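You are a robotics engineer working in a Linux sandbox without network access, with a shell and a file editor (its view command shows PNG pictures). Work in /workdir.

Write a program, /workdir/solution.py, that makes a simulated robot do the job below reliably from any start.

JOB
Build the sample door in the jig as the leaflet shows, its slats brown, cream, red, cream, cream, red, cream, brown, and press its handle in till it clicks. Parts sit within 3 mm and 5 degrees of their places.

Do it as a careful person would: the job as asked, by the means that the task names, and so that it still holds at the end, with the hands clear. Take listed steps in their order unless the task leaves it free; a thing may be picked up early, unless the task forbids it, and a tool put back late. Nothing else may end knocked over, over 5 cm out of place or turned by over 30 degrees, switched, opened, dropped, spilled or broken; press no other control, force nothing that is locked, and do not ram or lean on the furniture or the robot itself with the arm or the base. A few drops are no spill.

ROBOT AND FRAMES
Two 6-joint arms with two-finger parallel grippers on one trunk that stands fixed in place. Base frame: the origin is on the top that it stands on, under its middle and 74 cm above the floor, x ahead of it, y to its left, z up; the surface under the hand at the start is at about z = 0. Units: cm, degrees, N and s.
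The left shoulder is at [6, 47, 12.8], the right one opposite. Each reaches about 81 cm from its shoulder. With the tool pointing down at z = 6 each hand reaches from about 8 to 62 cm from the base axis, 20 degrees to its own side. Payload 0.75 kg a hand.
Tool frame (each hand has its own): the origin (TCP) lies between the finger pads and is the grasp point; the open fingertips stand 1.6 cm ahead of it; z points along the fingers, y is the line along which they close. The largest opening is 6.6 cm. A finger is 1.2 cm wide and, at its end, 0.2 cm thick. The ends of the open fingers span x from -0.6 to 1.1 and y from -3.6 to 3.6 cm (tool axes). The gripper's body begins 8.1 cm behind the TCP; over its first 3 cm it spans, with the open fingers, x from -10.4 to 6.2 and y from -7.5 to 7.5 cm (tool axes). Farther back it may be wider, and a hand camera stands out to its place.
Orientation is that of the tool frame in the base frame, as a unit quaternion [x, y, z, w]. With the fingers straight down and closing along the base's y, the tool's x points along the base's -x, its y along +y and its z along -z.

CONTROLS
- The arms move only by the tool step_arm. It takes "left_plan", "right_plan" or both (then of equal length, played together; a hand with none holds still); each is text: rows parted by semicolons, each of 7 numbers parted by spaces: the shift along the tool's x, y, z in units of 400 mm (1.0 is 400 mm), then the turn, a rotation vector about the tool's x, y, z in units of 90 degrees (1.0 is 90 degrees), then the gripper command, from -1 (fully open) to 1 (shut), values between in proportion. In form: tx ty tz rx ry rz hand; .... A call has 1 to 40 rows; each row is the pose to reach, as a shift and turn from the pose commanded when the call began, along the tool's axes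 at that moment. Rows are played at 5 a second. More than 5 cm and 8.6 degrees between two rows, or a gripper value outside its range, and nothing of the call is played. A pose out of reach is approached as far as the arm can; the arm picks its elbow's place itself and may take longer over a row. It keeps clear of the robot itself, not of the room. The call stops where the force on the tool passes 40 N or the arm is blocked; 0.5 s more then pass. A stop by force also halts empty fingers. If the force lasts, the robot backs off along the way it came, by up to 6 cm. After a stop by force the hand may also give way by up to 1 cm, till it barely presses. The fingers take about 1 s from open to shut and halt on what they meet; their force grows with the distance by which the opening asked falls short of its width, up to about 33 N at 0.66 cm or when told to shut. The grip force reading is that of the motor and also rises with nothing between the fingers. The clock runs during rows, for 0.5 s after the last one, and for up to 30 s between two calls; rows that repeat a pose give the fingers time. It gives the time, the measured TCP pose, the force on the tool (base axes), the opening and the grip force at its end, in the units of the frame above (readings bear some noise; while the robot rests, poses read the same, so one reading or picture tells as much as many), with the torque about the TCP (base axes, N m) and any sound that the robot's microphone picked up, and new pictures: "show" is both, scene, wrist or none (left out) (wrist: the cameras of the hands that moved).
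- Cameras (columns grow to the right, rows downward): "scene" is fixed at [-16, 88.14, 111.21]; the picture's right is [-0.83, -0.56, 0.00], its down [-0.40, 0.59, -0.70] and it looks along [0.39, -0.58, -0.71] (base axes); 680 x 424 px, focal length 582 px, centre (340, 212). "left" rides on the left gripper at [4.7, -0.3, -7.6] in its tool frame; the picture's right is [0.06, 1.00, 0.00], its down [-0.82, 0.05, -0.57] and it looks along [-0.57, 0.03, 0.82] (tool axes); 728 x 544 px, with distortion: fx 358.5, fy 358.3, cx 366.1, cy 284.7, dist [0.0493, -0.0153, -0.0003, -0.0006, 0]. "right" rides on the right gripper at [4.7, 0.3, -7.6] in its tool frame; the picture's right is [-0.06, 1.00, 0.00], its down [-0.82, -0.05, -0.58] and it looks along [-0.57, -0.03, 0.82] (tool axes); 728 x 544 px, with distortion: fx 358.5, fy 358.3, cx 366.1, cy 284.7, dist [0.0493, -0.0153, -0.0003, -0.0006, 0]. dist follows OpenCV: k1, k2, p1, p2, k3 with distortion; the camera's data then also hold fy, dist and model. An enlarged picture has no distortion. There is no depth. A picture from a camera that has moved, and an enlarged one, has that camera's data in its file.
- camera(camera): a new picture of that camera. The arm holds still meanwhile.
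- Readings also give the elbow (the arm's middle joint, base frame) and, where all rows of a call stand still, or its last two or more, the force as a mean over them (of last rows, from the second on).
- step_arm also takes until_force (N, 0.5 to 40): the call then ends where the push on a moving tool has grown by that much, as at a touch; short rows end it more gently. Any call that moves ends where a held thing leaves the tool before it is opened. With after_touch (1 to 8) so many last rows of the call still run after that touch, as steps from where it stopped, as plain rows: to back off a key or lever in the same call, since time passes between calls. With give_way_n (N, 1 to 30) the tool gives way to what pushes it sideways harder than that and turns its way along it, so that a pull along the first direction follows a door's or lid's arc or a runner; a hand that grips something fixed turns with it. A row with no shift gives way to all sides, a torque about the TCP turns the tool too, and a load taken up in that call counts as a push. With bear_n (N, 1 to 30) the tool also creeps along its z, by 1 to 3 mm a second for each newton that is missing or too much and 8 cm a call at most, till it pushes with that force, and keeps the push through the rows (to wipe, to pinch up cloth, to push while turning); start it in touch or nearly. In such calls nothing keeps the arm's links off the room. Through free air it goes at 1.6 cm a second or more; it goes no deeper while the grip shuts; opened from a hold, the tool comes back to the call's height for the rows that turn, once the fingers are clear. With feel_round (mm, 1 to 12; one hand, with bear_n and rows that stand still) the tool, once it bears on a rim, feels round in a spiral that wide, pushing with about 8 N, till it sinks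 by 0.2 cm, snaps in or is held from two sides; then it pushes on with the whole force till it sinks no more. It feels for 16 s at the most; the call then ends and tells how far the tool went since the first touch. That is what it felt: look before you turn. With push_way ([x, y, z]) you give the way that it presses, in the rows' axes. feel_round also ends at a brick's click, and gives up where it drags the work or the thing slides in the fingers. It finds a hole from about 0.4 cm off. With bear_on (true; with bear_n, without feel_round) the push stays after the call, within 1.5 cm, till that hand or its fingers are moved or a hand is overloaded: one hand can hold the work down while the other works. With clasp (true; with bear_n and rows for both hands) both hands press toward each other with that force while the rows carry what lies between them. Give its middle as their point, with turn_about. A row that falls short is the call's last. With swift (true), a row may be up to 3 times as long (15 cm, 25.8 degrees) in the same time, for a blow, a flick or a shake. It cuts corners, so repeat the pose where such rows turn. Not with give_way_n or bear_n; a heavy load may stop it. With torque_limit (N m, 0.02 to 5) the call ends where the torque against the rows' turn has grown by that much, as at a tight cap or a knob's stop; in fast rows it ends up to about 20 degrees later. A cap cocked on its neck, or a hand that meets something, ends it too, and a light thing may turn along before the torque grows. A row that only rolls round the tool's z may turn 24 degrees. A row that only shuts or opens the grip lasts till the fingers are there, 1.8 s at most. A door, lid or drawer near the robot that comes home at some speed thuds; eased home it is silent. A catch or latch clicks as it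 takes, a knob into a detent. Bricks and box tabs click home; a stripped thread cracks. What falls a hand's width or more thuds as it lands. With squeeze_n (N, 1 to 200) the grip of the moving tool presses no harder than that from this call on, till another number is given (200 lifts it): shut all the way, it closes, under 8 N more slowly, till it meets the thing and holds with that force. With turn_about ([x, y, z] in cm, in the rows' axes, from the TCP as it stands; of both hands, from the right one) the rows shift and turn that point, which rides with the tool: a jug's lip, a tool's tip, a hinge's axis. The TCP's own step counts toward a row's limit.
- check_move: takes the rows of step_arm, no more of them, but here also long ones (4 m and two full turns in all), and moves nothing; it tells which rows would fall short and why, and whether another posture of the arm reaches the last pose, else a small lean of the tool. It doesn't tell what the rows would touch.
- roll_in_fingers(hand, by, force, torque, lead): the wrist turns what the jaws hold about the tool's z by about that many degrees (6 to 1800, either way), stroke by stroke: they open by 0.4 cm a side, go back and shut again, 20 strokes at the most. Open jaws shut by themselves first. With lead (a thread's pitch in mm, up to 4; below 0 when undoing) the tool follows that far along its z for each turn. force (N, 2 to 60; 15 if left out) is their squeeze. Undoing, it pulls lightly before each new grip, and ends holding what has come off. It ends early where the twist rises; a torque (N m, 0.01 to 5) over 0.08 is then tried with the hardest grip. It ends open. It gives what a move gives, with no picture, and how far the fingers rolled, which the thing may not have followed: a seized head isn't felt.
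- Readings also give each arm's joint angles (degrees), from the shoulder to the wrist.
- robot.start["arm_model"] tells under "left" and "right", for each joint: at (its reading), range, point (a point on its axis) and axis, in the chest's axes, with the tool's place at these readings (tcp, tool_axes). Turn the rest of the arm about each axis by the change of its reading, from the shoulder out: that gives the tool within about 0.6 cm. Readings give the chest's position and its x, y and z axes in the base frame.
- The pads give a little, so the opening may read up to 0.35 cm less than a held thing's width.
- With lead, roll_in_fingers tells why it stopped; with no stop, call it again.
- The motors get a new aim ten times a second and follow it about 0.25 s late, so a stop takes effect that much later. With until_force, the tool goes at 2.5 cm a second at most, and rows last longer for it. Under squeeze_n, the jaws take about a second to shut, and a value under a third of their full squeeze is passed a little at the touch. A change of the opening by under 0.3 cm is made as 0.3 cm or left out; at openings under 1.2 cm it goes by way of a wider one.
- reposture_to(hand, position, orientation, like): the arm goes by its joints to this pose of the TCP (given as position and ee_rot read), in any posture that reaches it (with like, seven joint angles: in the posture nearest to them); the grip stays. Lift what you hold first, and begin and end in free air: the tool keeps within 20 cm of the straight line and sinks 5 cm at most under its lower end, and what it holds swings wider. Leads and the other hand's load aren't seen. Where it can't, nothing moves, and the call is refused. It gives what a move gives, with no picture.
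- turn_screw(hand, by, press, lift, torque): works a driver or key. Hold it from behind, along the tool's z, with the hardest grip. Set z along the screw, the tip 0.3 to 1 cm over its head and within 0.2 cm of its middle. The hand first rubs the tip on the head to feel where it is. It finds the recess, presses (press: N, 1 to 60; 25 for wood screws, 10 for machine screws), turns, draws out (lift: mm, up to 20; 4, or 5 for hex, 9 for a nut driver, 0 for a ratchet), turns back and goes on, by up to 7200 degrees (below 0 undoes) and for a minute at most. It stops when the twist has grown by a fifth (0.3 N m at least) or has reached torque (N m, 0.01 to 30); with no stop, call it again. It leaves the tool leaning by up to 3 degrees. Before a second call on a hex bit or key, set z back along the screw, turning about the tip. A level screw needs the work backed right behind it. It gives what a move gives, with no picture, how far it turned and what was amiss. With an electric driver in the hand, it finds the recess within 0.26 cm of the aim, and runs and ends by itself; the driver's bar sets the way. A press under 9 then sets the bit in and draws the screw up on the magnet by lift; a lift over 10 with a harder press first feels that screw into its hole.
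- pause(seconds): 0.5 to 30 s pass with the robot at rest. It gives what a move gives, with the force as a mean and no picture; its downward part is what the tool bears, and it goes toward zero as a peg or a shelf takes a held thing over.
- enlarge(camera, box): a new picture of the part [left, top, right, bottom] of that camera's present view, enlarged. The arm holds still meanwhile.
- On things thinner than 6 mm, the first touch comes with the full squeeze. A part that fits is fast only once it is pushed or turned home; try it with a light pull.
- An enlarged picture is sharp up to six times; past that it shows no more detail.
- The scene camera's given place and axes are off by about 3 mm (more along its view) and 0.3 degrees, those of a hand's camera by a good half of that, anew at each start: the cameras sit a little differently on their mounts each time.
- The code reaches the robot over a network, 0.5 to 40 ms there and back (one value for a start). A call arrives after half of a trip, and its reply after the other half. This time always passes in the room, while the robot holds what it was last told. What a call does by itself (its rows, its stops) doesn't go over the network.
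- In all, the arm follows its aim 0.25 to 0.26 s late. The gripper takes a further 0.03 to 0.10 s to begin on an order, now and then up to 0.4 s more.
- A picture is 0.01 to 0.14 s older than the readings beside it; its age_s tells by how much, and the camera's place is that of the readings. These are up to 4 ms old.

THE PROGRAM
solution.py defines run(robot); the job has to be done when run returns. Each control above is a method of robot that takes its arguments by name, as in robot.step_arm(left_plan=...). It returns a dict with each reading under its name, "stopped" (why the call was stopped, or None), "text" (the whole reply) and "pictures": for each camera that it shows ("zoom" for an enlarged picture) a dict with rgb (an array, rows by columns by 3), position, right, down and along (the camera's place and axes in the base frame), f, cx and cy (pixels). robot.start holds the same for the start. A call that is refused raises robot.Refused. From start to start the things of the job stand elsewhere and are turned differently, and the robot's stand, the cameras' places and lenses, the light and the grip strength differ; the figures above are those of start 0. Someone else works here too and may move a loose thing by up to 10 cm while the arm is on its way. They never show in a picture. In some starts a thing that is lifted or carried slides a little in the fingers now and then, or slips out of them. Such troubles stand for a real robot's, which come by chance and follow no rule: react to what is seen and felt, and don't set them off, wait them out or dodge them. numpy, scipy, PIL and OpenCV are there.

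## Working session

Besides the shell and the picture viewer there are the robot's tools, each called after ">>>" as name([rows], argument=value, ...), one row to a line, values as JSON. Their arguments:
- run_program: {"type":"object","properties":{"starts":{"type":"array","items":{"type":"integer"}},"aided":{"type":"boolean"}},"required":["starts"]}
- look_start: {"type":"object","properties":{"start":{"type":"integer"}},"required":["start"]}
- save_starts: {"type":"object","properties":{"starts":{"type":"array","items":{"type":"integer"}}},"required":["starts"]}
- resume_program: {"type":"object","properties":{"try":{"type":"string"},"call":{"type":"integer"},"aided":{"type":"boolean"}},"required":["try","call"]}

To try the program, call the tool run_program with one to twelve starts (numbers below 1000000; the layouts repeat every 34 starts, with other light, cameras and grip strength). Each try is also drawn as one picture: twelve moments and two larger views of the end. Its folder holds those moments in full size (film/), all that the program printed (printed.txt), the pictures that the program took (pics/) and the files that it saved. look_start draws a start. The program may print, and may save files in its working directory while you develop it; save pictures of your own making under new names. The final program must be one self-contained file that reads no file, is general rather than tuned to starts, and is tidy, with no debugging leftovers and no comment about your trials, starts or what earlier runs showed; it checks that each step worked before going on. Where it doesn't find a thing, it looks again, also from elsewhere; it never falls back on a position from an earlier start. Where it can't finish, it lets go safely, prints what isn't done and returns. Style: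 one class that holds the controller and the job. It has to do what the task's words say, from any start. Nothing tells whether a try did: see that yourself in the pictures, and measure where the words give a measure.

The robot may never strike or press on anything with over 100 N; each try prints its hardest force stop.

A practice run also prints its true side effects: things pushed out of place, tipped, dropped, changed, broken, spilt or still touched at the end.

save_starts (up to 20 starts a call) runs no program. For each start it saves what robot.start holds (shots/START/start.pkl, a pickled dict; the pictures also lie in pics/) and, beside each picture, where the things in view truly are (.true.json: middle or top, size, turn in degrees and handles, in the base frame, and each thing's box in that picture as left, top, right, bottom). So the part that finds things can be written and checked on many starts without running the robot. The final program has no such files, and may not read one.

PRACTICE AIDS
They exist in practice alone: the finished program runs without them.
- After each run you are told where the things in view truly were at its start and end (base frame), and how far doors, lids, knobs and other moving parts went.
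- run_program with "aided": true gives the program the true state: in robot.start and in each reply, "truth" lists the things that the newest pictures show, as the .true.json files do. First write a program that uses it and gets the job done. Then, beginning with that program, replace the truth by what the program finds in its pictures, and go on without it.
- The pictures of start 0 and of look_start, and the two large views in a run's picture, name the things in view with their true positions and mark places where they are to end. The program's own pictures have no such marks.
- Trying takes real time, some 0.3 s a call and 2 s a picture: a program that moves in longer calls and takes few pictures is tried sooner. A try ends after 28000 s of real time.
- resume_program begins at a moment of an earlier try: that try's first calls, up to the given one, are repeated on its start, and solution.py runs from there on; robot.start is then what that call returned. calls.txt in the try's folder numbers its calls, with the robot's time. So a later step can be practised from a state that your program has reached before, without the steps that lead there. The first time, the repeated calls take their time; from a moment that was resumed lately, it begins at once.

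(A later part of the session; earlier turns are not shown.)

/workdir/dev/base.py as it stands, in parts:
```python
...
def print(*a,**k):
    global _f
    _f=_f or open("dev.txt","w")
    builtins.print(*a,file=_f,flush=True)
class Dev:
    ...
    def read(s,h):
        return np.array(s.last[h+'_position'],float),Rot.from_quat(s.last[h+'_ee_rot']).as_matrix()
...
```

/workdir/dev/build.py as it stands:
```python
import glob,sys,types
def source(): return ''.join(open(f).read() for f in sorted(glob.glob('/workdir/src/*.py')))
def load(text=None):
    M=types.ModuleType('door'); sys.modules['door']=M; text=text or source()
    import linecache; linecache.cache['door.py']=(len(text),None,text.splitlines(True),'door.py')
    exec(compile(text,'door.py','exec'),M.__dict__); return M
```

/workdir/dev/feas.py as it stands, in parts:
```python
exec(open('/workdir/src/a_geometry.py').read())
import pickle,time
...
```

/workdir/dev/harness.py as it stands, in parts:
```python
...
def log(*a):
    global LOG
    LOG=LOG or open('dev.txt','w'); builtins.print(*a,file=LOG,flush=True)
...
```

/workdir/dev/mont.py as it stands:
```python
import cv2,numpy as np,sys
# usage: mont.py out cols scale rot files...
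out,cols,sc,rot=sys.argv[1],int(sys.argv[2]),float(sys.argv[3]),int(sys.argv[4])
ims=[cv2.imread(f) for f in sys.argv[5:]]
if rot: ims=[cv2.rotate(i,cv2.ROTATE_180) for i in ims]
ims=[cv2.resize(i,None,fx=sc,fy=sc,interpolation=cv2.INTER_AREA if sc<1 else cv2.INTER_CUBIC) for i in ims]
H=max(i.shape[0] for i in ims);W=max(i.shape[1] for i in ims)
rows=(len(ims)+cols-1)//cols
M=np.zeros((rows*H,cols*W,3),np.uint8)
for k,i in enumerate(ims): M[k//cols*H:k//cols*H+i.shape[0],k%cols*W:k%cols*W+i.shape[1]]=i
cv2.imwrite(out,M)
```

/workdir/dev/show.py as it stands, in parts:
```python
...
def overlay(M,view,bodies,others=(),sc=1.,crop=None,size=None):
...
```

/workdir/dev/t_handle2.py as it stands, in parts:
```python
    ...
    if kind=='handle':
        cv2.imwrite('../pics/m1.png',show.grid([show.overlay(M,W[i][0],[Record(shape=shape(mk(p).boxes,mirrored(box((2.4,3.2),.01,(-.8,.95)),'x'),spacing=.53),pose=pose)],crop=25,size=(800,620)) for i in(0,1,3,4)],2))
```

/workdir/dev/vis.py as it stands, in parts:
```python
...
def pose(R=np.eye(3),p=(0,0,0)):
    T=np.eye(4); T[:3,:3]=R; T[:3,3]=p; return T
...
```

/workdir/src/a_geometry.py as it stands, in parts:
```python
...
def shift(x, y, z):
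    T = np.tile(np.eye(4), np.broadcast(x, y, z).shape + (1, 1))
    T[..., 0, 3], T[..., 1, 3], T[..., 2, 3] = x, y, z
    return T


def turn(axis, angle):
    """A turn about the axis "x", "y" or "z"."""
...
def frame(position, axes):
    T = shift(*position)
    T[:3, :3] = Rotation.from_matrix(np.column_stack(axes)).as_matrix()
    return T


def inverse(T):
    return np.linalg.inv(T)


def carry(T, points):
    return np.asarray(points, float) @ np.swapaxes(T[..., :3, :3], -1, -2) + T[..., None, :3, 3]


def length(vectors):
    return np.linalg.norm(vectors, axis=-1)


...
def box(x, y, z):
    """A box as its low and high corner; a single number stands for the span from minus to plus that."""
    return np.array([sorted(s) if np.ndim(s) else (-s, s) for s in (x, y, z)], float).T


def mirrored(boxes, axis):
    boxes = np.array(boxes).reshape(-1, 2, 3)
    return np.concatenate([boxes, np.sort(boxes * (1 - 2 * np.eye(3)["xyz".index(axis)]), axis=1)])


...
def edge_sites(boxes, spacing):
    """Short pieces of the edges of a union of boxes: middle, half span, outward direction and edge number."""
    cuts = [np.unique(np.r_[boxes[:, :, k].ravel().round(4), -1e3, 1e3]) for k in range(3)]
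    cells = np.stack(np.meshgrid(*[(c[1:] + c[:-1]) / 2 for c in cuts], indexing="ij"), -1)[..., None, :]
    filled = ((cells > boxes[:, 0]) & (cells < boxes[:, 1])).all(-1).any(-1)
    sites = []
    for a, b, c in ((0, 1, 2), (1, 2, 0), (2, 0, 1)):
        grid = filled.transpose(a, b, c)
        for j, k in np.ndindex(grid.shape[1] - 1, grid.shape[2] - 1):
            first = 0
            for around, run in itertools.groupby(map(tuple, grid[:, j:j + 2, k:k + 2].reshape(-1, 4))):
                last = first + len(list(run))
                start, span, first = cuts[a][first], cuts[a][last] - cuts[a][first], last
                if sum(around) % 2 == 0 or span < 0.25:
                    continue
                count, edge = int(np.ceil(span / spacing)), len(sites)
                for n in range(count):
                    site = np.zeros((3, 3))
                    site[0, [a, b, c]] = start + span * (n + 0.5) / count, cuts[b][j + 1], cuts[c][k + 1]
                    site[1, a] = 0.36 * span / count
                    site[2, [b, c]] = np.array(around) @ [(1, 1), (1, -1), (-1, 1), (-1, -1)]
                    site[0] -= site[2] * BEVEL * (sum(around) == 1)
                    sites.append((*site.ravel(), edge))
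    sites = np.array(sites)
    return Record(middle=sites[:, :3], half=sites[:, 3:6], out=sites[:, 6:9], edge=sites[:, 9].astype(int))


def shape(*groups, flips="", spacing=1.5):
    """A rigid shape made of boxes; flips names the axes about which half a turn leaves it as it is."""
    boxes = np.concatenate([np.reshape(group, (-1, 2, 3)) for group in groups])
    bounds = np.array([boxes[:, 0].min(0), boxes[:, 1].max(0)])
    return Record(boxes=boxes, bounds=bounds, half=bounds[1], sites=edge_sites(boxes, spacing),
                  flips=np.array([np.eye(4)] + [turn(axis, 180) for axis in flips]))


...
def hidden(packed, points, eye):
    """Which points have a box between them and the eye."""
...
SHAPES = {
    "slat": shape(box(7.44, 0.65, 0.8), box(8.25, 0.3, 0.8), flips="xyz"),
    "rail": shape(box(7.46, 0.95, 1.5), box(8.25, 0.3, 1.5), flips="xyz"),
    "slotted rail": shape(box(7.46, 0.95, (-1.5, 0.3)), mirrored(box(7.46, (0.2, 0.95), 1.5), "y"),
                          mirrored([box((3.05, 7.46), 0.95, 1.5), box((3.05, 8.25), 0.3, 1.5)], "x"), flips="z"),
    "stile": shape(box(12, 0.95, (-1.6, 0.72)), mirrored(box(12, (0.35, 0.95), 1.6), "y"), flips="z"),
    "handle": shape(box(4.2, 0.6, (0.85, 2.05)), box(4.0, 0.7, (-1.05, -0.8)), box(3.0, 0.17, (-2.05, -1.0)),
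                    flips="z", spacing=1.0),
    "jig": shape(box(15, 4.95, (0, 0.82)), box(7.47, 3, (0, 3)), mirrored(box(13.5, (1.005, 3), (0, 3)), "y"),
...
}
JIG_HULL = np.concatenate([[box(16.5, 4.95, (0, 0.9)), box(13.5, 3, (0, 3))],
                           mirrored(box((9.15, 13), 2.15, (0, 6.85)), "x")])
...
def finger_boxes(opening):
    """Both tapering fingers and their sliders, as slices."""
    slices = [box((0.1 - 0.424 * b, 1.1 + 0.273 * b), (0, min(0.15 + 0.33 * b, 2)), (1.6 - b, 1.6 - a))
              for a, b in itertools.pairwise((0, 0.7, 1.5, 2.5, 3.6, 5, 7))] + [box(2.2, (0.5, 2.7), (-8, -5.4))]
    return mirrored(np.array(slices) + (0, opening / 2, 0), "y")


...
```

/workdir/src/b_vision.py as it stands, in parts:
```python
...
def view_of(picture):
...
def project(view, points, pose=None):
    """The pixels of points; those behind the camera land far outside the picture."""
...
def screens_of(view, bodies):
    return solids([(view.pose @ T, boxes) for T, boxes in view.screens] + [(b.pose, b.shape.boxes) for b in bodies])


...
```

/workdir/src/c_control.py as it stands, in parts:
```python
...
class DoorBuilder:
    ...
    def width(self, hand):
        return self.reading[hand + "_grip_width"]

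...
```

View /workdir/pics/m2.png

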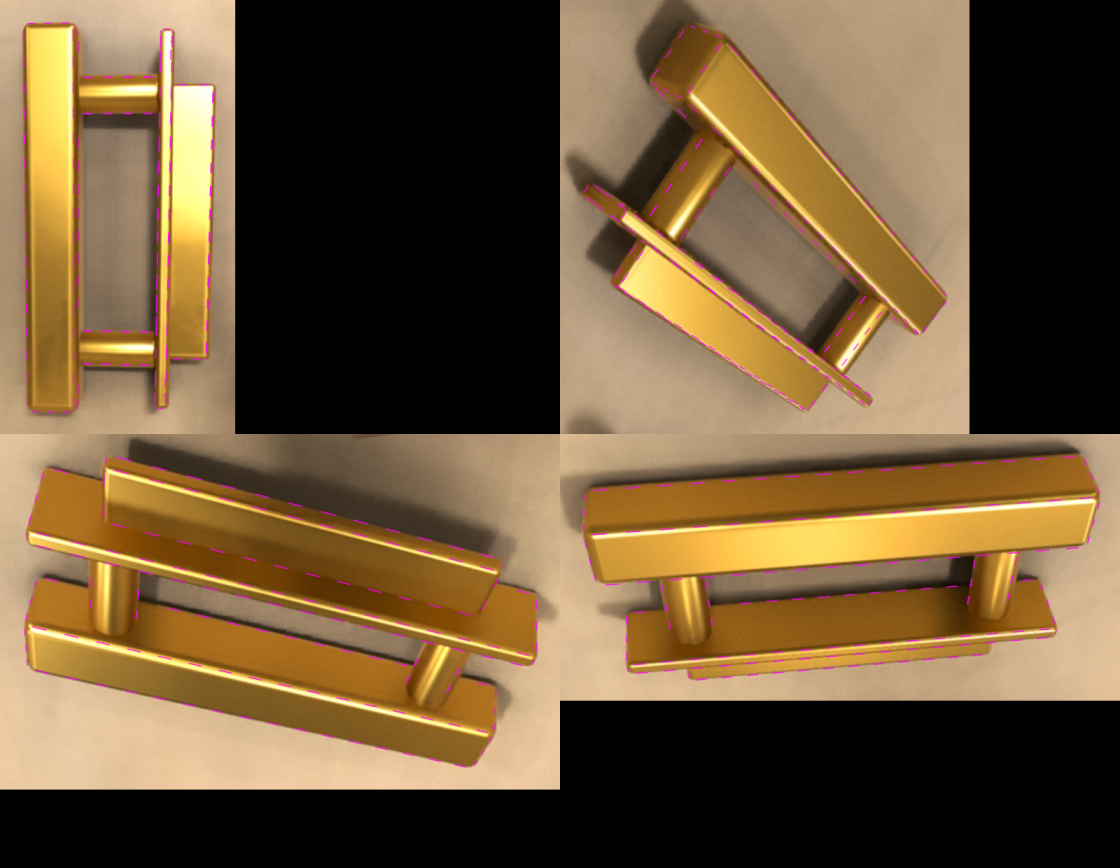

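```bash
cd /workdir; python - <<'E'
import json,numpy as np,pickle
np.set_printoptions(suppress=True,linewidth=200,precision=2)
R=[];L=[];T={}
for s in range(34):
    st=pickle.load(open(f'shots/{s}/start.pkl','rb')); p=st['pictures']['scene']; R.append([*p['position'],*p['along'],p['f'],*st['left_position'],*st['right_position'],*st['chest position']])
    for t in json.load(open(f'shots/{s}/pics/000_scene.true.json'))['things']: T.setdefault(t['name'],[]).append([*t['centre'],t['yaw'],t['tilt']])
R=np.array(R); print(R.min(0)); print(R.max(0))
for k,v in T.items(): v=np.array(v); print(k,len(v),v.min(0),v.max(0))
print(np.array(T['brass carrying handle'])[:,[0,1,3,4]].round().astype(int).tolist())
E
python dev/mont.py pics/m1.png 4 0.5 0 $(for s in 1 4 7 9 12 15 18 20 25 28 30 33; do echo shots/$s/pics/000_scene.png; done)
```

```text
[ -90.8  -117.21   68.55    0.08   -0.78   -0.85  435.1    27.05    7.08   23.71   28.19  -63.83   22.86   -0.02   -0.02   12.78]
[ 17.73 139.89 156.55   0.67   0.6   -0.51 582.5   38.85  36.76  31.83  39.68  -1.01  29.75   0.02   0.02  12.82]
grooved oak stile 68 [  25.4  -52.4    1.  -116.    90. ] [ 54.5 -17.1   1.  -58.   90. ]
plain oak rail 68 [  -6.2  -57.5    1.5 -180.     0. ] [ 62.8  19.1   1.5 179.    0. ]
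walnut slat 68 [   9.4   -7.5    0.8 -179.     0. ] [ 60.7  46.3   0.8 178.    0. ]
maple slat 136 [   4.1  -16.4    0.8 -170.     0. ] [ 60.5  51.4   0.8 172.    0. ]
cherry slat 68 [   4.9  -16.4    0.8 -177.     0. ] [ 63.5  42.4   0.8 179.    0. ]
slotted oak rail 34 [   6.   -48.7    1.5 -176.     0. ] [ 65.5   2.8   1.5 178.    0. ]
brass carrying handle 34 [   7.   -48.8    0.7 -166.    92. ] [ 55.9   4.4   0.9 169.  100. ]
leaflet 30 [ 54.1  21.1  13.3 -95.    0. ] [ 67.8  43.5  13.3 -84.    0. ]
orange kit tray 1 [  37.  -103.     1.8  -90.     0. ] [  37.  -103.     1.8  -90.     0. ]
[[35, -1, -88, 96], [7, -32, 169, 92], [41, -21, -143, 92], [13, -27, -7, 92], [56, -3, -113, 92], [30, -32, -39, 92], [53, -20, 58, 92], [22, -49, -19, 92], [12, -10, -131, 92], [10, -24, 153, 92], [12, -5, -13, 92], [20, -38, 157, 92], [42, -30, 32, 92], [9, -10, -114, 92], [41, -23, 20, 92], [51, -20, 138, 92], [36, -18, 25, 92], [29, -19, -89, 95], [29, -12, -54, 92], [16, -2, -58, 92], [27, -6, 120, 92], [18, -37, 85, 92], [53, -20, -99, 92], [55, 1, 84, 92], [28, -33, 120, 92], [33, -19, -103, 92], [29, 1, -67, 92], [31, 2, -127, 92], [28, -2, -38, 92], [51, -20, 79, 92], [38, -8, 0, 100], [30, 4, -166, 92], [30, 3, 76, 92], [24, -9, 165, 92]]
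```

View /workdir/pics/m1.png

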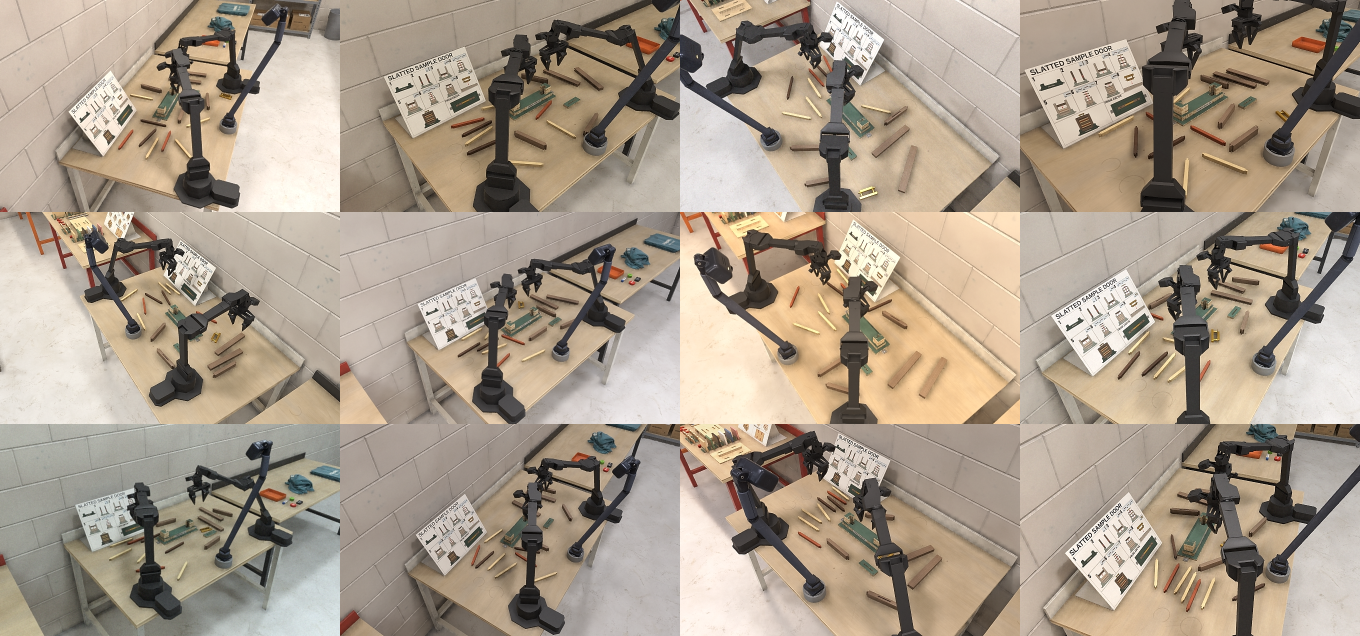

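```bash
cd /workdir; python - <<'E'
s=open('src/a_geometry.py').read()
s=s.replace('''mirrored(box(7.46, (0.2, 0.95), 1.5), "y"),
                          mirrored([box((3.05, 7.46), 0.95, 1.5), box((3.05, 8.25), 0.3, 1.5)], "x"), flips="z"),''','''mirrored(box(7.46, (0.18, 0.95), 1.5), "y"),
                          mirrored([box((3.03, 7.46), 0.95, 1.5), box((3.03, 8.25), 0.3, 1.5)], "x"), flips="z"),''')
s=s.replace('''shape(box(4.2, 0.6, (0.85, 2.05)), box(4.0, 0.7, (-1.05, -0.8)), box(3.0, 0.17, (-2.05, -1.0)),
                    flips="z", spacing=1.0),''','''shape(box(4.2, 0.57, (0.9, 2.02)), box(4.0, 0.69, (-1.14, -0.87)), box(3.0, 0.15, (-2.05, -1.0)),
                    mirrored(box((2.4, 3.2), 0.1, 1.0), "x"), flips="z", spacing=1.0),
    "stand": shape(mirrored(box(5, (0.25, 1.8), (0, 1.15)), "y"), mirrored(box((3.1, 5), 1.8, (0, 1.15)), "x"), flips="z"),''')
s=s.replace('''                    sites.append((*site.ravel(), edge))
    sites = np.array(sites)
    return Record(middle=sites[:, :3], half=sites[:, 3:6], out=sites[:, 6:9], edge=sites[:, 9].astype(int))''','''                    sites.append((*site.ravel(), edge, sum(around)))
    sites = np.array(sites)
    return Record(middle=sites[:, :3], half=sites[:, 3:6], out=sites[:, 6:9], edge=sites[:, 9].astype(int),
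                  convex=sites[:, 10] == 1)''')
s=s.replace('''JIG_HULL =''','''# How each thing may lie on the bench; the parts come in the first way and may fall into the others.
RESTS = {
    "slat": [shift(0, 0, 0.8), shift(0, 0, 0.65) @ turn("x", 90)],
    "rail": [shift(0, 0, 1.5), shift(0, 0, 0.95) @ turn("x", 90)],
    "slotted rail": [shift(0, 0, 1.5), shift(0, 0, 0.95) @ turn("x", 90)],
    "stile": [shift(0, 0, 0.95) @ turn("x", 90), shift(0, 0, 1.6)],
    "handle": [shift(0, 0, 0.67) @ turn("x", 92)],
    "stand": [np.eye(4)],
    "jig": [np.eye(4)],
    "leaflet": [turn("x", -27)],
}
JIG_HULL =''')
open('src/a_geometry.py','w').write(s)
s=open('src/b_vision.py').read()
s+='''

# ---------------------------------------------------------------- finding things in a picture

EDGE_BINS = 12


def on_level(view, pixels, height):
    """The points at this height that the pixels show; rays that never get there land far away."""
    matrix = np.array([[view.focal[0], 0, view.centre[0]], [0, view.focal[1], view.centre[1]], [0, 0, 1]])
    flat = cv2.undistortPoints(pixels.reshape(-1, 1, 2).astype(float), matrix, np.array(view.lens, float))[:, 0]
    rays = (np.c_[flat, np.ones(len(flat))] @ view.pose[:3, :3].T).reshape(pixels.shape[:-1] + (3,))
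    return view.pose[:3, 3] + rays * (height - view.pose[2, 3]) / np.minimum(rays[..., 2:], -1e-3)


def prepare_search(view, bodies):
    """Gives a view its line segments, a map of what the bodies and the robot leave free, and maps of its edges."""
    grid = np.stack(np.meshgrid(*[np.arange(2, n, 4) for n in view.size]), -1)
    ground = on_level(view, grid, 0.0)
    free = ~hidden(screens_of(view, bodies), ground.reshape(-1, 3), view.pose[:3, 3]).reshape(grid.shape[:2])
    free = cv2.erode(free.astype(np.uint8), np.ones((3, 3)))
    bench = (free > 0) & (abs(ground[..., :2] - (28, 0)) < (38, 60)).all(-1)
    view.ground, view.ground_colour = ground[bench], view.tone[grid[bench][:, 1], grid[bench][:, 0]]
    view.free = cv2.resize(free, view.size, interpolation=cv2.INTER_NEAREST) > 0
    view.free[:3], view.free[-3:], view.free[:, :3], view.free[:, -3:] = False, False, False, False
    gx, gy = (cv2.Sobel(view.tone, -1, *order, scale=1.5 / 8) for order in ((1, 0), (0, 1)))
    maps, steps = [], np.linspace(-3.5, 3.5, 15)
    for angle in np.arange(EDGE_BINS) * np.pi / EDGE_BINS:
        cos, sin, streak = np.cos(angle), np.sin(angle), np.zeros((9, 9), np.float32)
        np.add.at(streak, tuple(np.rint(4 + np.outer((sin, cos), steps)).astype(int)), 1 / len(steps))
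        across, along = (length(cv2.filter2D(a * gx + b * gy, -1, streak)) for a, b in ((-sin, cos), (cos, sin)))
        ridge = across - 0.7 * cv2.GaussianBlur(across, (0, 0), 3.0) - along
        evidence = np.clip(np.log(np.maximum(ridge, 1e-3) / 1.5), -1, 1.2)
        maps.append(np.where(view.free, np.maximum(evidence, cv2.dilate(evidence, np.ones((3, 3))) - 0.4), np.nan))
    view.edges = np.array(maps)
    finder = cv2.createLineSegmentDetector(quant=1.2)
    found = [finder.detect(view.tone[..., k].astype(np.uint8))[0] for k in (0, 2)]
    segments = np.concatenate([np.zeros((0, 1, 4))] + [lines for lines in found if lines is not None]).reshape(-1, 2, 2)
    middle = segments.mean(1).astype(int).clip(0, view.size - 1)
    view.segments = segments[view.free[middle[:, 1], middle[:, 0]] & (length(segments[:, 1] - segments[:, 0]) > 18)]


def edge_score(view, body, poses):
    """For each pose of a shape, how well the picture shows its outer edges, and what share of them is in view."""
    sites = body.sites
    middle, half, out = sites.middle[sites.convex], sites.half[sites.convex], sites.out[sites.convex]
    eye = carry(inverse(poses), view.pose[None, :3, 3])
    facing = ((eye - middle) * out).max(-1) > 0
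    which, site = np.nonzero(facing & ((eye - middle) * out > 0.12 * length(eye - middle)[..., None]).any(-1))
    centres, halves = carry(poses, middle)[which, site], (half @ np.swapaxes(poses[:, :3, :3], 1, 2))[which, site]
    first, last = project(view, centres - halves), project(view, centres + halves)
    x, y = np.rint((first + last) / 2).clip(0, view.size - 1).astype(int).T
    bins = np.rint(np.arctan2(*(last - first).T[::-1]) / np.pi * EDGE_BINS).astype(int) % EDGE_BINS
    evidence = view.edges[bins, y, x] * np.minimum(length(last - first) / 5, 1)
    total, seen, count = (np.bincount(which, w, len(poses)) for w in (np.nan_to_num(evidence), ~np.isnan(evidence), None))
    return total, seen / np.maximum(count, 1)


def guesses(view, body, rest):
    """Poses of a resting shape that put one of its long level edges on a line segment of the picture."""
    sites, poses = body.sites, [np.zeros((0, 4, 4))]
    for edge in np.unique(sites.edge[sites.convex & (sites.half[:, 0] > 0)]):
        middles = sites.middle[sites.edge == edge]
        centre, half = carry(rest, middles).mean(0), len(middles) * sites.half[sites.edge == edge][0, 0] / 0.72
        ends = on_level(view, view.segments, centre[2])
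        span = length(ends[:, 1] - ends[:, 0])
        ends = ends[(span > 0.4 * half) & (span < 2.3 * half) & (half > 0.6 * body.half[0])]
        ends = np.concatenate([ends, ends[:, ::-1]])
        heading = np.degrees(np.arctan2(*(ends[:, 1] - ends[:, 0]).T[1::-1]))
        for end, sign in ((0, 1), (1, -1)):
            poses.append(shift(*ends[:, end].T) @ turn("z", heading) @ shift(sign * half, 0, 0) @ shift(*-centre))
    poses = np.concatenate(poses)
    return poses[(abs(poses[:, :2, 3] - (28, 0)) < (42, 62)).all(1)]


def search(view, kind, rest, random, count=14):
    """The most likely places of a resting thing in a prepared view, each with its score and its share in view."""
    body = SHAPES[kind]
    poses = guesses(view, body, rest)
    if not len(poses):
        return []
    score, best = edge_score(view, body, poses @ rest)[0], []
    for _ in range(2 * count):
        best.append(poses[score.argmax()])
        near = inverse(best[-1]) @ poses
        score[(abs(near[:, :2, 3]) < (3, 0.5)).all(1) & (near[:, 0, 0] > 0.995)] = -np.inf
    poses = np.array(best)
    for scale in (1, 0.5, 0.25, 0.15):
        along, across, angle = random.normal(0, scale, (3, 30, len(poses))) * (np.arange(30) > 0)[:, None]
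        sway = (np.arange(30) % 2)[:, None]
        tries = poses @ shift(1.6 * along * (1 - 0.8 * sway), 0.25 * across * sway, 0) @ turn("z", 1.5 * angle * sway)
        score, share = (a.reshape(30, -1) for a in edge_score(view, body, tries.reshape(-1, 4, 4) @ rest))
        poses, score, share = (a[score.argmax(0), np.arange(len(poses))] for a in (tries, score, share))
    return [Record(kind=kind, shape=body, pose=poses[k] @ rest, score=score[k], share=share[k]) for k in np.argsort(-score)]


def tint(view, thing):
    """The colour of a thing's top against the bench around it: how much lighter, redder and yellower it is."""
    middle, half = thing.shape.boxes[0].mean(0), np.ptp(thing.shape.boxes[0], axis=0) / 2
    up = thing.pose[2, :3].round()
    spots = np.array(list(itertools.product(np.linspace(-0.85, 0.85, 12), (-0.5, 0.5), (-0.5, 0.5))))
    spots = np.where(up != 0, up * thing.shape.half, middle + spots * half)
    x, y = np.rint(project(view, carry(thing.pose, spots))).clip(0, view.size - 1).astype(int).T
    near = length(carry(inverse(thing.pose), view.ground) / (thing.shape.half[0] + 6, 9, 9)) < 1
    if view.free[y, x].sum() < 8 or near.sum() < 20:
        return np.full(3, np.nan)
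    top, bench = view.tone[y, x][view.free[y, x]], view.ground_colour[near]
    bench = bench[bench[:, 1] >= np.percentile(bench[:, 1], 35)]
    red, green, blue = 2 * np.log((np.median(top, 0) + 1) / np.median(bench, 0))
    return np.array([green, red - green, green - blue])
'''
open('src/b_vision.py','w').write(s)
E
cd dev; cat > t_det.py <<'E'
from harness import *
M=build.load(); globals().update({k:v for k,v in M.__dict__.items() if k[0]!='_'})
ims=[]; rnd=np.random.default_rng(0)
for run in('010_start0','010_start6'):
  L=[e for e in pickle.load(open(f'../runs/{run}/log.pkl','rb')) if 'box' not in e and e['cam']!='scene']
  print(len(L))
  for e in L[::2][:6]:
    v=view_of(e['pic']); r=e['reading']; h=e['cam']
    T=frame(r[h+'_position'],Rotation.from_quat(r[h+'_ee_rot']).as_matrix().T)
    v.screens=[(inverse(v.pose)@T,finger_boxes(r[h+'_grip_width'])+[[-.06]*3,[.06]*3])]
    t=time.time(); prepare_search(v,[]); t1=time.time(); F=[]
    for k in RESTS: F+=search(v,k,RESTS[k][0],rnd)
    F.sort(key=lambda f:-f.score); K=[]
    for f in F:
        if f.score>8 and all(length(f.pose[:2,3]-k.pose[:2,3])>3 for k in K): K.append(f)
    print(h,len(v.segments),'%.1f %.1f'%(t1-t,time.time()-t1),[(f.kind,int(f.score),round(float(f.share),1)) for f in K[:7]])
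    im=show.overlay(M,v,K[:7]) if K else v.rgb[...,::-1].copy()
    for f in K[:7]: cv2.putText(im,f'{f.kind[:4]}{f.score:.0f}',tuple(project(v,f.pose[None,:3,3])[0].astype(int).tolist()),0,.6,(255,0,0),2)
    ims.append(cv2.resize(im[:440],None,fx=.66,fy=.66,interpolation=cv2.INTER_AREA))
cv2.imwrite('../pics/m1.png',show.grid(ims,3))
E
python t_det.py
```

```text
14
left 165 1.3 1.0 [('stile', 33, 0.8), ('handle', 32, 1.0), ('slat', 32, 1.0), ('stile', 30, 0.6), ('handle', 27, 1.0), ('stile', 26, 0.9), ('stile', 23, 0.5)]
left 206 1.2 1.2 [('stile', 52, 0.8), ('handle', 48, 1.0), ('slat', 45, 1.0), ('stile', 44, 0.9), ('stile', 38, 0.7), ('slat', 37, 1.0), ('slat', 36, 0.7)]
left 164 1.2 1.2 [('stile', 54, 0.9), ('slat', 46, 1.0), ('handle', 44, 1.0), ('stile', 42, 0.7), ('handle', 38, 1.0), ('jig', 36, 0.4), ('handle', 35, 1.0)]
left 168 1.2 1.4 [('handle', 65, 0.8), ('jig', 54, 0.5), ('handle', 53, 1.0), ('handle', 47, 0.9), ('handle', 43, 0.9), ('handle', 43, 0.9), ('handle', 40, 0.8)]
left 187 1.2 1.4 [('handle', 61, 1.0), ('handle', 59, 1.0), ('slat', 44, 0.9), ('handle', 43, 1.0), ('slat', 43, 0.9), ('stile', 43, 1.0), ('handle', 42, 1.0)]
left 133 1.2 1.1 [('slat', 47, 1.0), ('stile', 45, 0.7), ('stile', 45, 1.0), ('slotted rail', 43, 1.0), ('handle', 42, 1.0), ('stile', 38, 0.5), ('handle', 36, 1.0)]
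14
left 240 1.2 1.4 [('stile', 70, 0.7), ('stile', 66, 0.7), ('stile', 60, 0.7), ('handle', 43, 1.0), ('stile', 37, 0.7), ('jig', 36, 0.2), ('stile', 33, 1.0)]
left 273 1.2 1.4 [('stile', 50, 0.8), ('handle', 47, 1.0), ('handle', 46, 1.0), ('slat', 38, 0.8), ('stile', 37, 0.7), ('stile', 35, 0.6), ('slat', 35, 1.0)]
left 190 1.2 1.2 [('jig', 48, 0.6), ('handle', 46, 1.0), ('stile', 39, 0.8), ('slat', 33, 1.0), ('stile', 31, 0.5), ('stile', 31, 0.5), ('stile', 27, 0.8)]
left 164 1.2 1.3 [('jig', 47, 0.5), ('rail', 47, 1.0), ('stile', 32, 0.5), ('stile', 31, 0.8), ('stile', 31, 0.5), ('stile', 30, 0.5), ('handle', 28, 1.0)]
left 204 1.2 1.4 [('handle', 53, 1.0), ('handle', 44, 1.0), ('stile', 39, 0.7), ('slat', 37, 1.0), ('slat', 36, 1.0), ('handle', 36, 1.0), ('stile', 35, 0.8)]
left 230 1.2 1.5 [('handle', 52, 1.0), ('slat', 44, 1.0), ('handle', 44, 0.6), ('slat', 43, 1.0), ('stile', 43, 0.7), ('stile', 42, 0.5), ('stile', 39, 0.6)]
```

View /workdir/pics/m1.png

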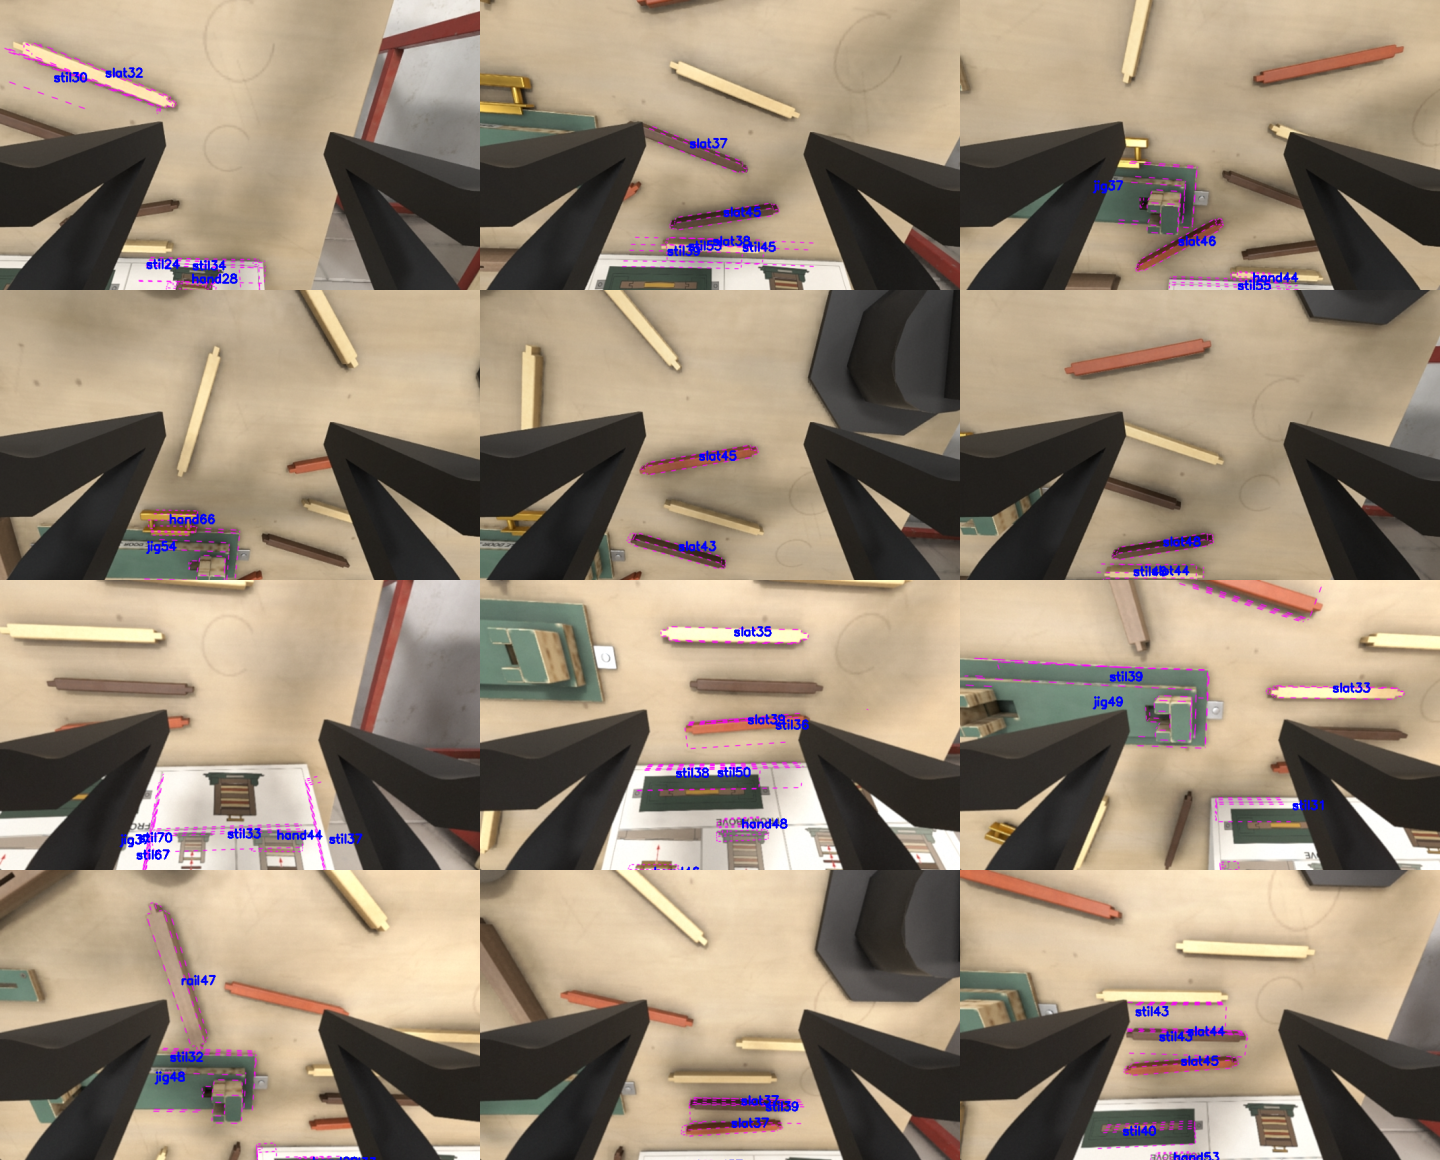

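```bash
cd /workdir/dev; python - <<'E'
s=open('../src/b_vision.py').read()
a=s.index('def prepare_search'); b=s.index('def guesses')
new='''def tints_of(view, bench):
    """How much lighter, redder and yellower each pixel is than the bench around it; bench marks every fourth pixel."""
    red, green, blue = np.moveaxis(2 * np.log(view.tone + 8), -1, 0)
    tints = np.dstack([green, red - green, green - blue])
    coarse = tints[2::4, 2::4]
    wooden = bench & (coarse[..., 1] > 0.03) & (coarse[..., 2] > 0.05)
    base = np.median(coarse[wooden] if wooden.any() else coarse.reshape(-1, 3), 0)
    for spread, dark, light in ((14, -0.7, 0.4), (7, -0.3, 0.2), (5, -0.17, 0.12)):
        off = coarse - base
        plain = bench & (abs(off[..., 1:]) < (0.06, 0.09)).all(-1) & (off[..., 0] > dark) & (off[..., 0] < light)
        sums = cv2.GaussianBlur(np.dstack([off, np.ones_like(green[2::4, 2::4])]) * plain[..., None], (0, 0), spread)
        base = base + sums[..., :3] / (sums[..., 3:] + 0.02)
    return tints - cv2.resize(base, view.size)


def prepare_search(view, bodies):
    """Gives a view its line segments and maps of its edges, its tints and what the bodies and the robot leave free."""
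    ground = on_level(view, np.stack(np.meshgrid(*[np.arange(2, n, 4) for n in view.size]), -1), 0.0)
    free = ~hidden(screens_of(view, bodies), ground.reshape(-1, 3), view.pose[:3, 3]).reshape(ground.shape[:2])
    free = cv2.erode(free.astype(np.uint8), np.ones((3, 3)))
    view.tints = tints_of(view, (free > 0) & (abs(ground[..., :2] - (28, 0)) < (42, 62)).all(-1))
    view.free = cv2.resize(free, view.size, interpolation=cv2.INTER_NEAREST) > 0
    view.free[:3], view.free[-3:], view.free[:, :3], view.free[:, -3:] = False, False, False, False
    gx, gy = (cv2.Sobel(view.tone, -1, *order, scale=1.5 / 8) for order in ((1, 0), (0, 1)))
    maps, steps, total = [], np.linspace(-3.5, 3.5, 15), np.ones((1, 3))
    for angle in np.arange(EDGE_BINS) * np.pi / EDGE_BINS:
        cos, sin, streak = float(np.cos(angle)), float(np.sin(angle)), np.zeros((9, 9), np.float32)
        np.add.at(streak, tuple(np.rint(4 + np.outer((sin, cos), steps)).astype(int)), 1 / len(steps))
        across, along = (np.sqrt(cv2.transform(cv2.filter2D(a * gx + b * gy, -1, streak) ** 2, total))
                         for a, b in ((-sin, cos), (cos, sin)))
        ridge = across - 0.7 * cv2.GaussianBlur(across, (0, 0), 3.0) - along
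        evidence = np.clip(np.log(np.maximum(ridge, 1e-3) / 1.5), -1, 1.2)
        maps.append(np.maximum(evidence, cv2.dilate(evidence, np.ones((3, 3))) - 0.4))
    view.edges = np.array(maps)
    finder = cv2.createLineSegmentDetector(quant=1.2)
    found = [finder.detect(view.tone[..., k].astype(np.uint8))[0] for k in (0, 2)]
    segments = np.concatenate([np.zeros((0, 1, 4))] + [lines for lines in found if lines is not None]).reshape(-1, 2, 2)
    middle = segments.mean(1).astype(int).clip(0, view.size - 1)
    view.segments = segments[view.free[middle[:, 1], middle[:, 0]] & (length(segments[:, 1] - segments[:, 0]) > 18)]


'''
c=s[s.index('def edge_score'):b]
open('../src/b_vision.py','w').write(s[:a]+new+c+s[b:])
E
cat > t_col.py <<'E'
from harness import *
import json
M=build.load(); globals().update({k:v for k,v in M.__dict__.items() if k[0]!='_'})
C={}; ims=[]
for s in range(34):
    st=pickle.load(open(f'../shots/{s}/start.pkl','rb'))
    for h in HANDS:
        v=view_of(st['pictures'][h]); T=frame(st[h+'_position'],Rotation.from_quat(st[h+'_ee_rot']).as_matrix().T)
        v.screens=[(inverse(v.pose)@T,finger_boxes(6.6)+[[-.06]*3,[.06]*3])]; t=time.time(); prepare_search(v,[]); t=time.time()-t
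        for th in json.load(open(f'../shots/{s}/pics/000_{h}.true.json'))['things']:
            b=np.array(th['box']); n=th['name'].split(); n='oak' if 'oak' in n else n[0]
            c=((b[:2]+b[2:])/2).astype(int)
            if b[0]>3 and b[1]>3 and b[2]<724 and b[3]<540 and v.free[b[1]:b[3],b[0]:b[2]].mean()>.98 and n not in('brass','leaflet'):
                C.setdefault(n,[]).append(np.r_[np.median(v.tints[c[1]-1:c[1]+2,c[0]-1:c[0]+2].reshape(-1,3),0),s])
        g=(v.tints[...,1]<-.25)&v.free&(v.tints[...,0]>-1.5)
        if g.sum()>2000: C.setdefault('green',[]).append(np.r_[np.median(v.tints[g],0),s])
        if s in(0,5,20,25) : ims.append(cv2.resize(np.clip(128+v.tints*(100,250,250),0,255).astype(np.uint8)[...,[0,2,1]],None,fx=.5,fy=.5)); ims.append(cv2.resize(v.rgb[...,::-1],None,fx=.5,fy=.5))
print(t)
for k,v in C.items(): print(k,len(v)); print(np.percentile(np.array(v)[:,:3],[2,15,50,85,98],axis=0).T)
cv2.imwrite('../pics/m1.png',show.grid(ims,4))
E
python t_col.py
```

```text
Traceback (most recent call last):
  File "/workdir/dev/t_col.py", line 11, in <module>
    b=np.array(th['box']); n=th['name'].split(); n='oak' if 'oak' in n else n[0]
               ~~^^^^^^^
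KeyError: 'box'
```

View /workdir/pics/m1.png

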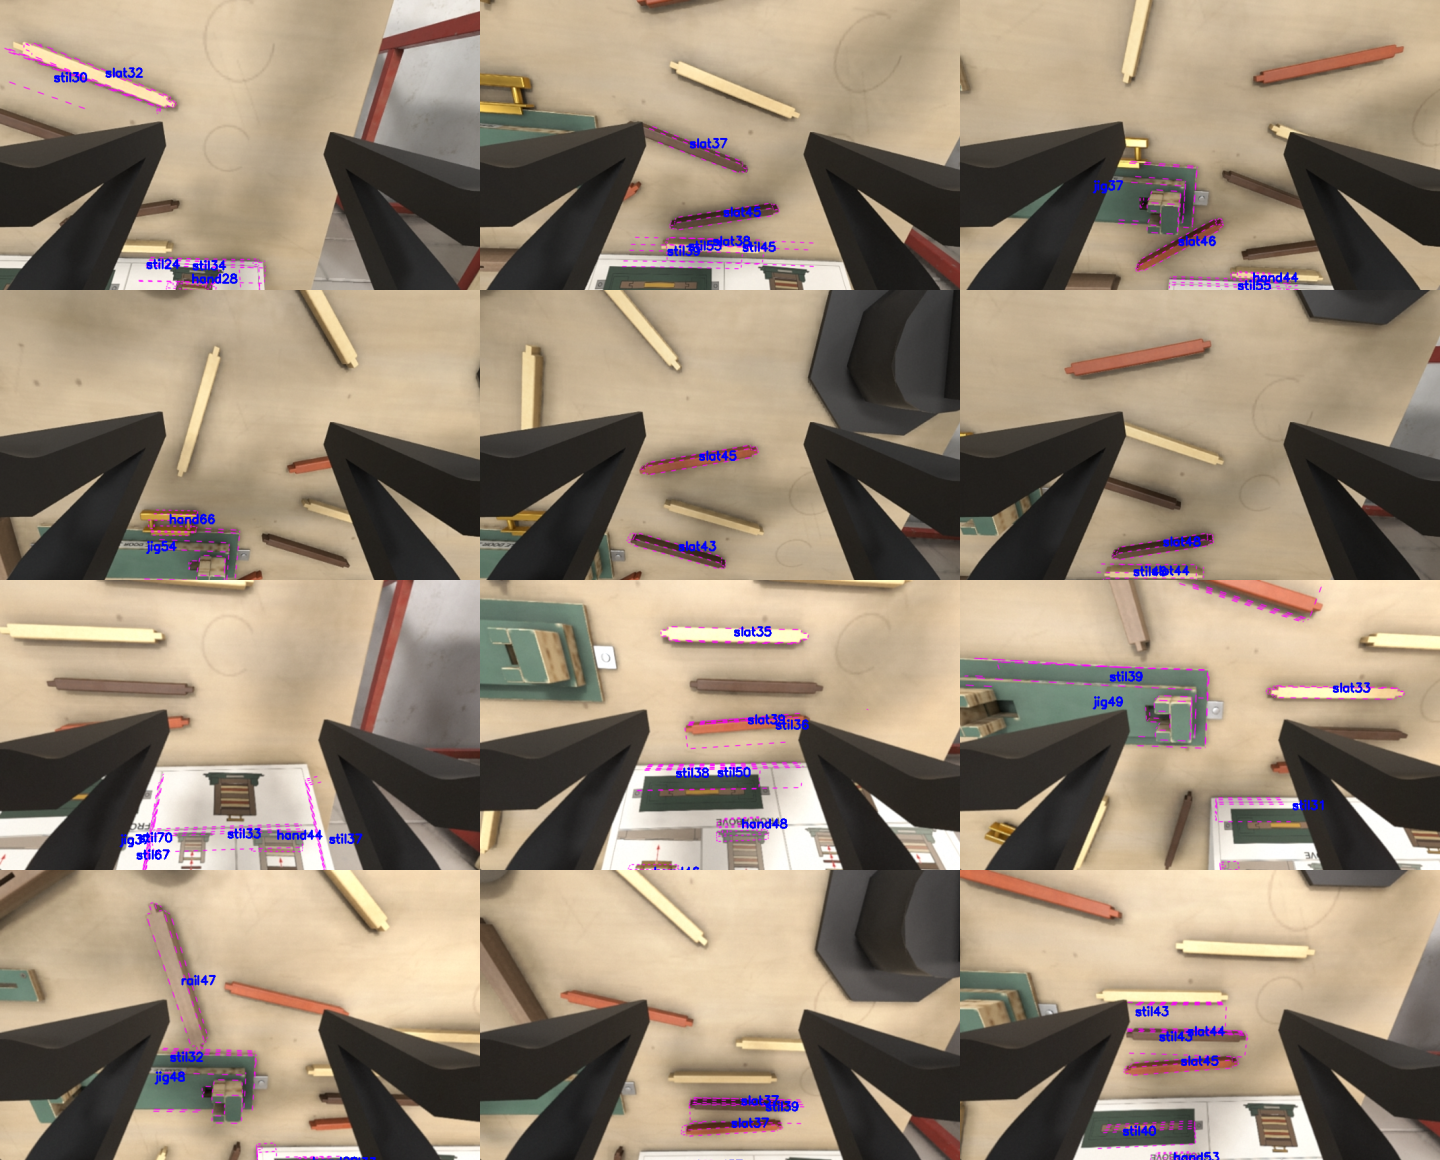

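```bash
cd /workdir/dev; sed -i "s/b=np.array(th\['box'\])/b=np.array(th.get('box',[0,0,0,0]))/" t_col.py; python t_col.py; head -c 600 ../shots/0/pics/000_left.true.json
```

```text
0.14202022552490234
maple 38
[[ 0.2   0.29  0.34  0.43  0.5 ]
 [-0.13 -0.06 -0.    0.01  0.03]
 [ 0.    0.05  0.07  0.09  0.11]]
green 65
[[-0.47 -0.4  -0.33 -0.29 -0.26]
 [-0.3  -0.29 -0.29 -0.28 -0.27]
 [-0.08 -0.08 -0.07 -0.06 -0.05]]
oak 24
[[-0.64 -0.53 -0.22  0.01  0.02]
 [ 0.01  0.01  0.05  0.09  0.11]
 [-0.03 -0.02 -0.    0.04  0.08]]
walnut 24
[[-0.72 -0.66 -0.55 -0.43 -0.36]
 [ 0.1   0.11  0.13  0.14  0.18]
 [-0.05 -0.03 -0.01  0.01  0.06]]
cherry 17
[[-0.53 -0.49 -0.36 -0.27 -0.21]
 [ 0.36  0.42  0.44  0.47  0.49]
 [ 0.06  0.1   0.12  0.15  0.2 ]]
{"time_s": 0.0, "things": [{"name": "grooved oak stile", "centre": [41.5, -35.9, 1.0], "size": [3.2, 1.9, 24.0], "yaw": -83.0, "tilt": 90, "foot_top_z": [0.0, 1.9]}, {"name": "grooved oak stile", "centre": [35.7, -47.2, 1.0], "size": [3.2, 1.9, 24.0], "yaw": -95.0, "tilt": 90, "foot_top_z": [0.0, 1.9]}, {"name": "plain oak rail", "centre": [42.1, -25.4, 1.5], "size": [16.5, 1.9, 3.0], "yaw": 175.0, "tilt": 0, "foot_top_z": [0.0, 3.0]}, {"name": "walnut slat", "centre": [49.4, 27.2, 0.8], "size": [16.5, 1.3, 1.6], "yaw": -76.0, "tilt": 0, "foot_top_z": [0.0, 1.6], "box": [378, 268, 508, 301]}, 
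```

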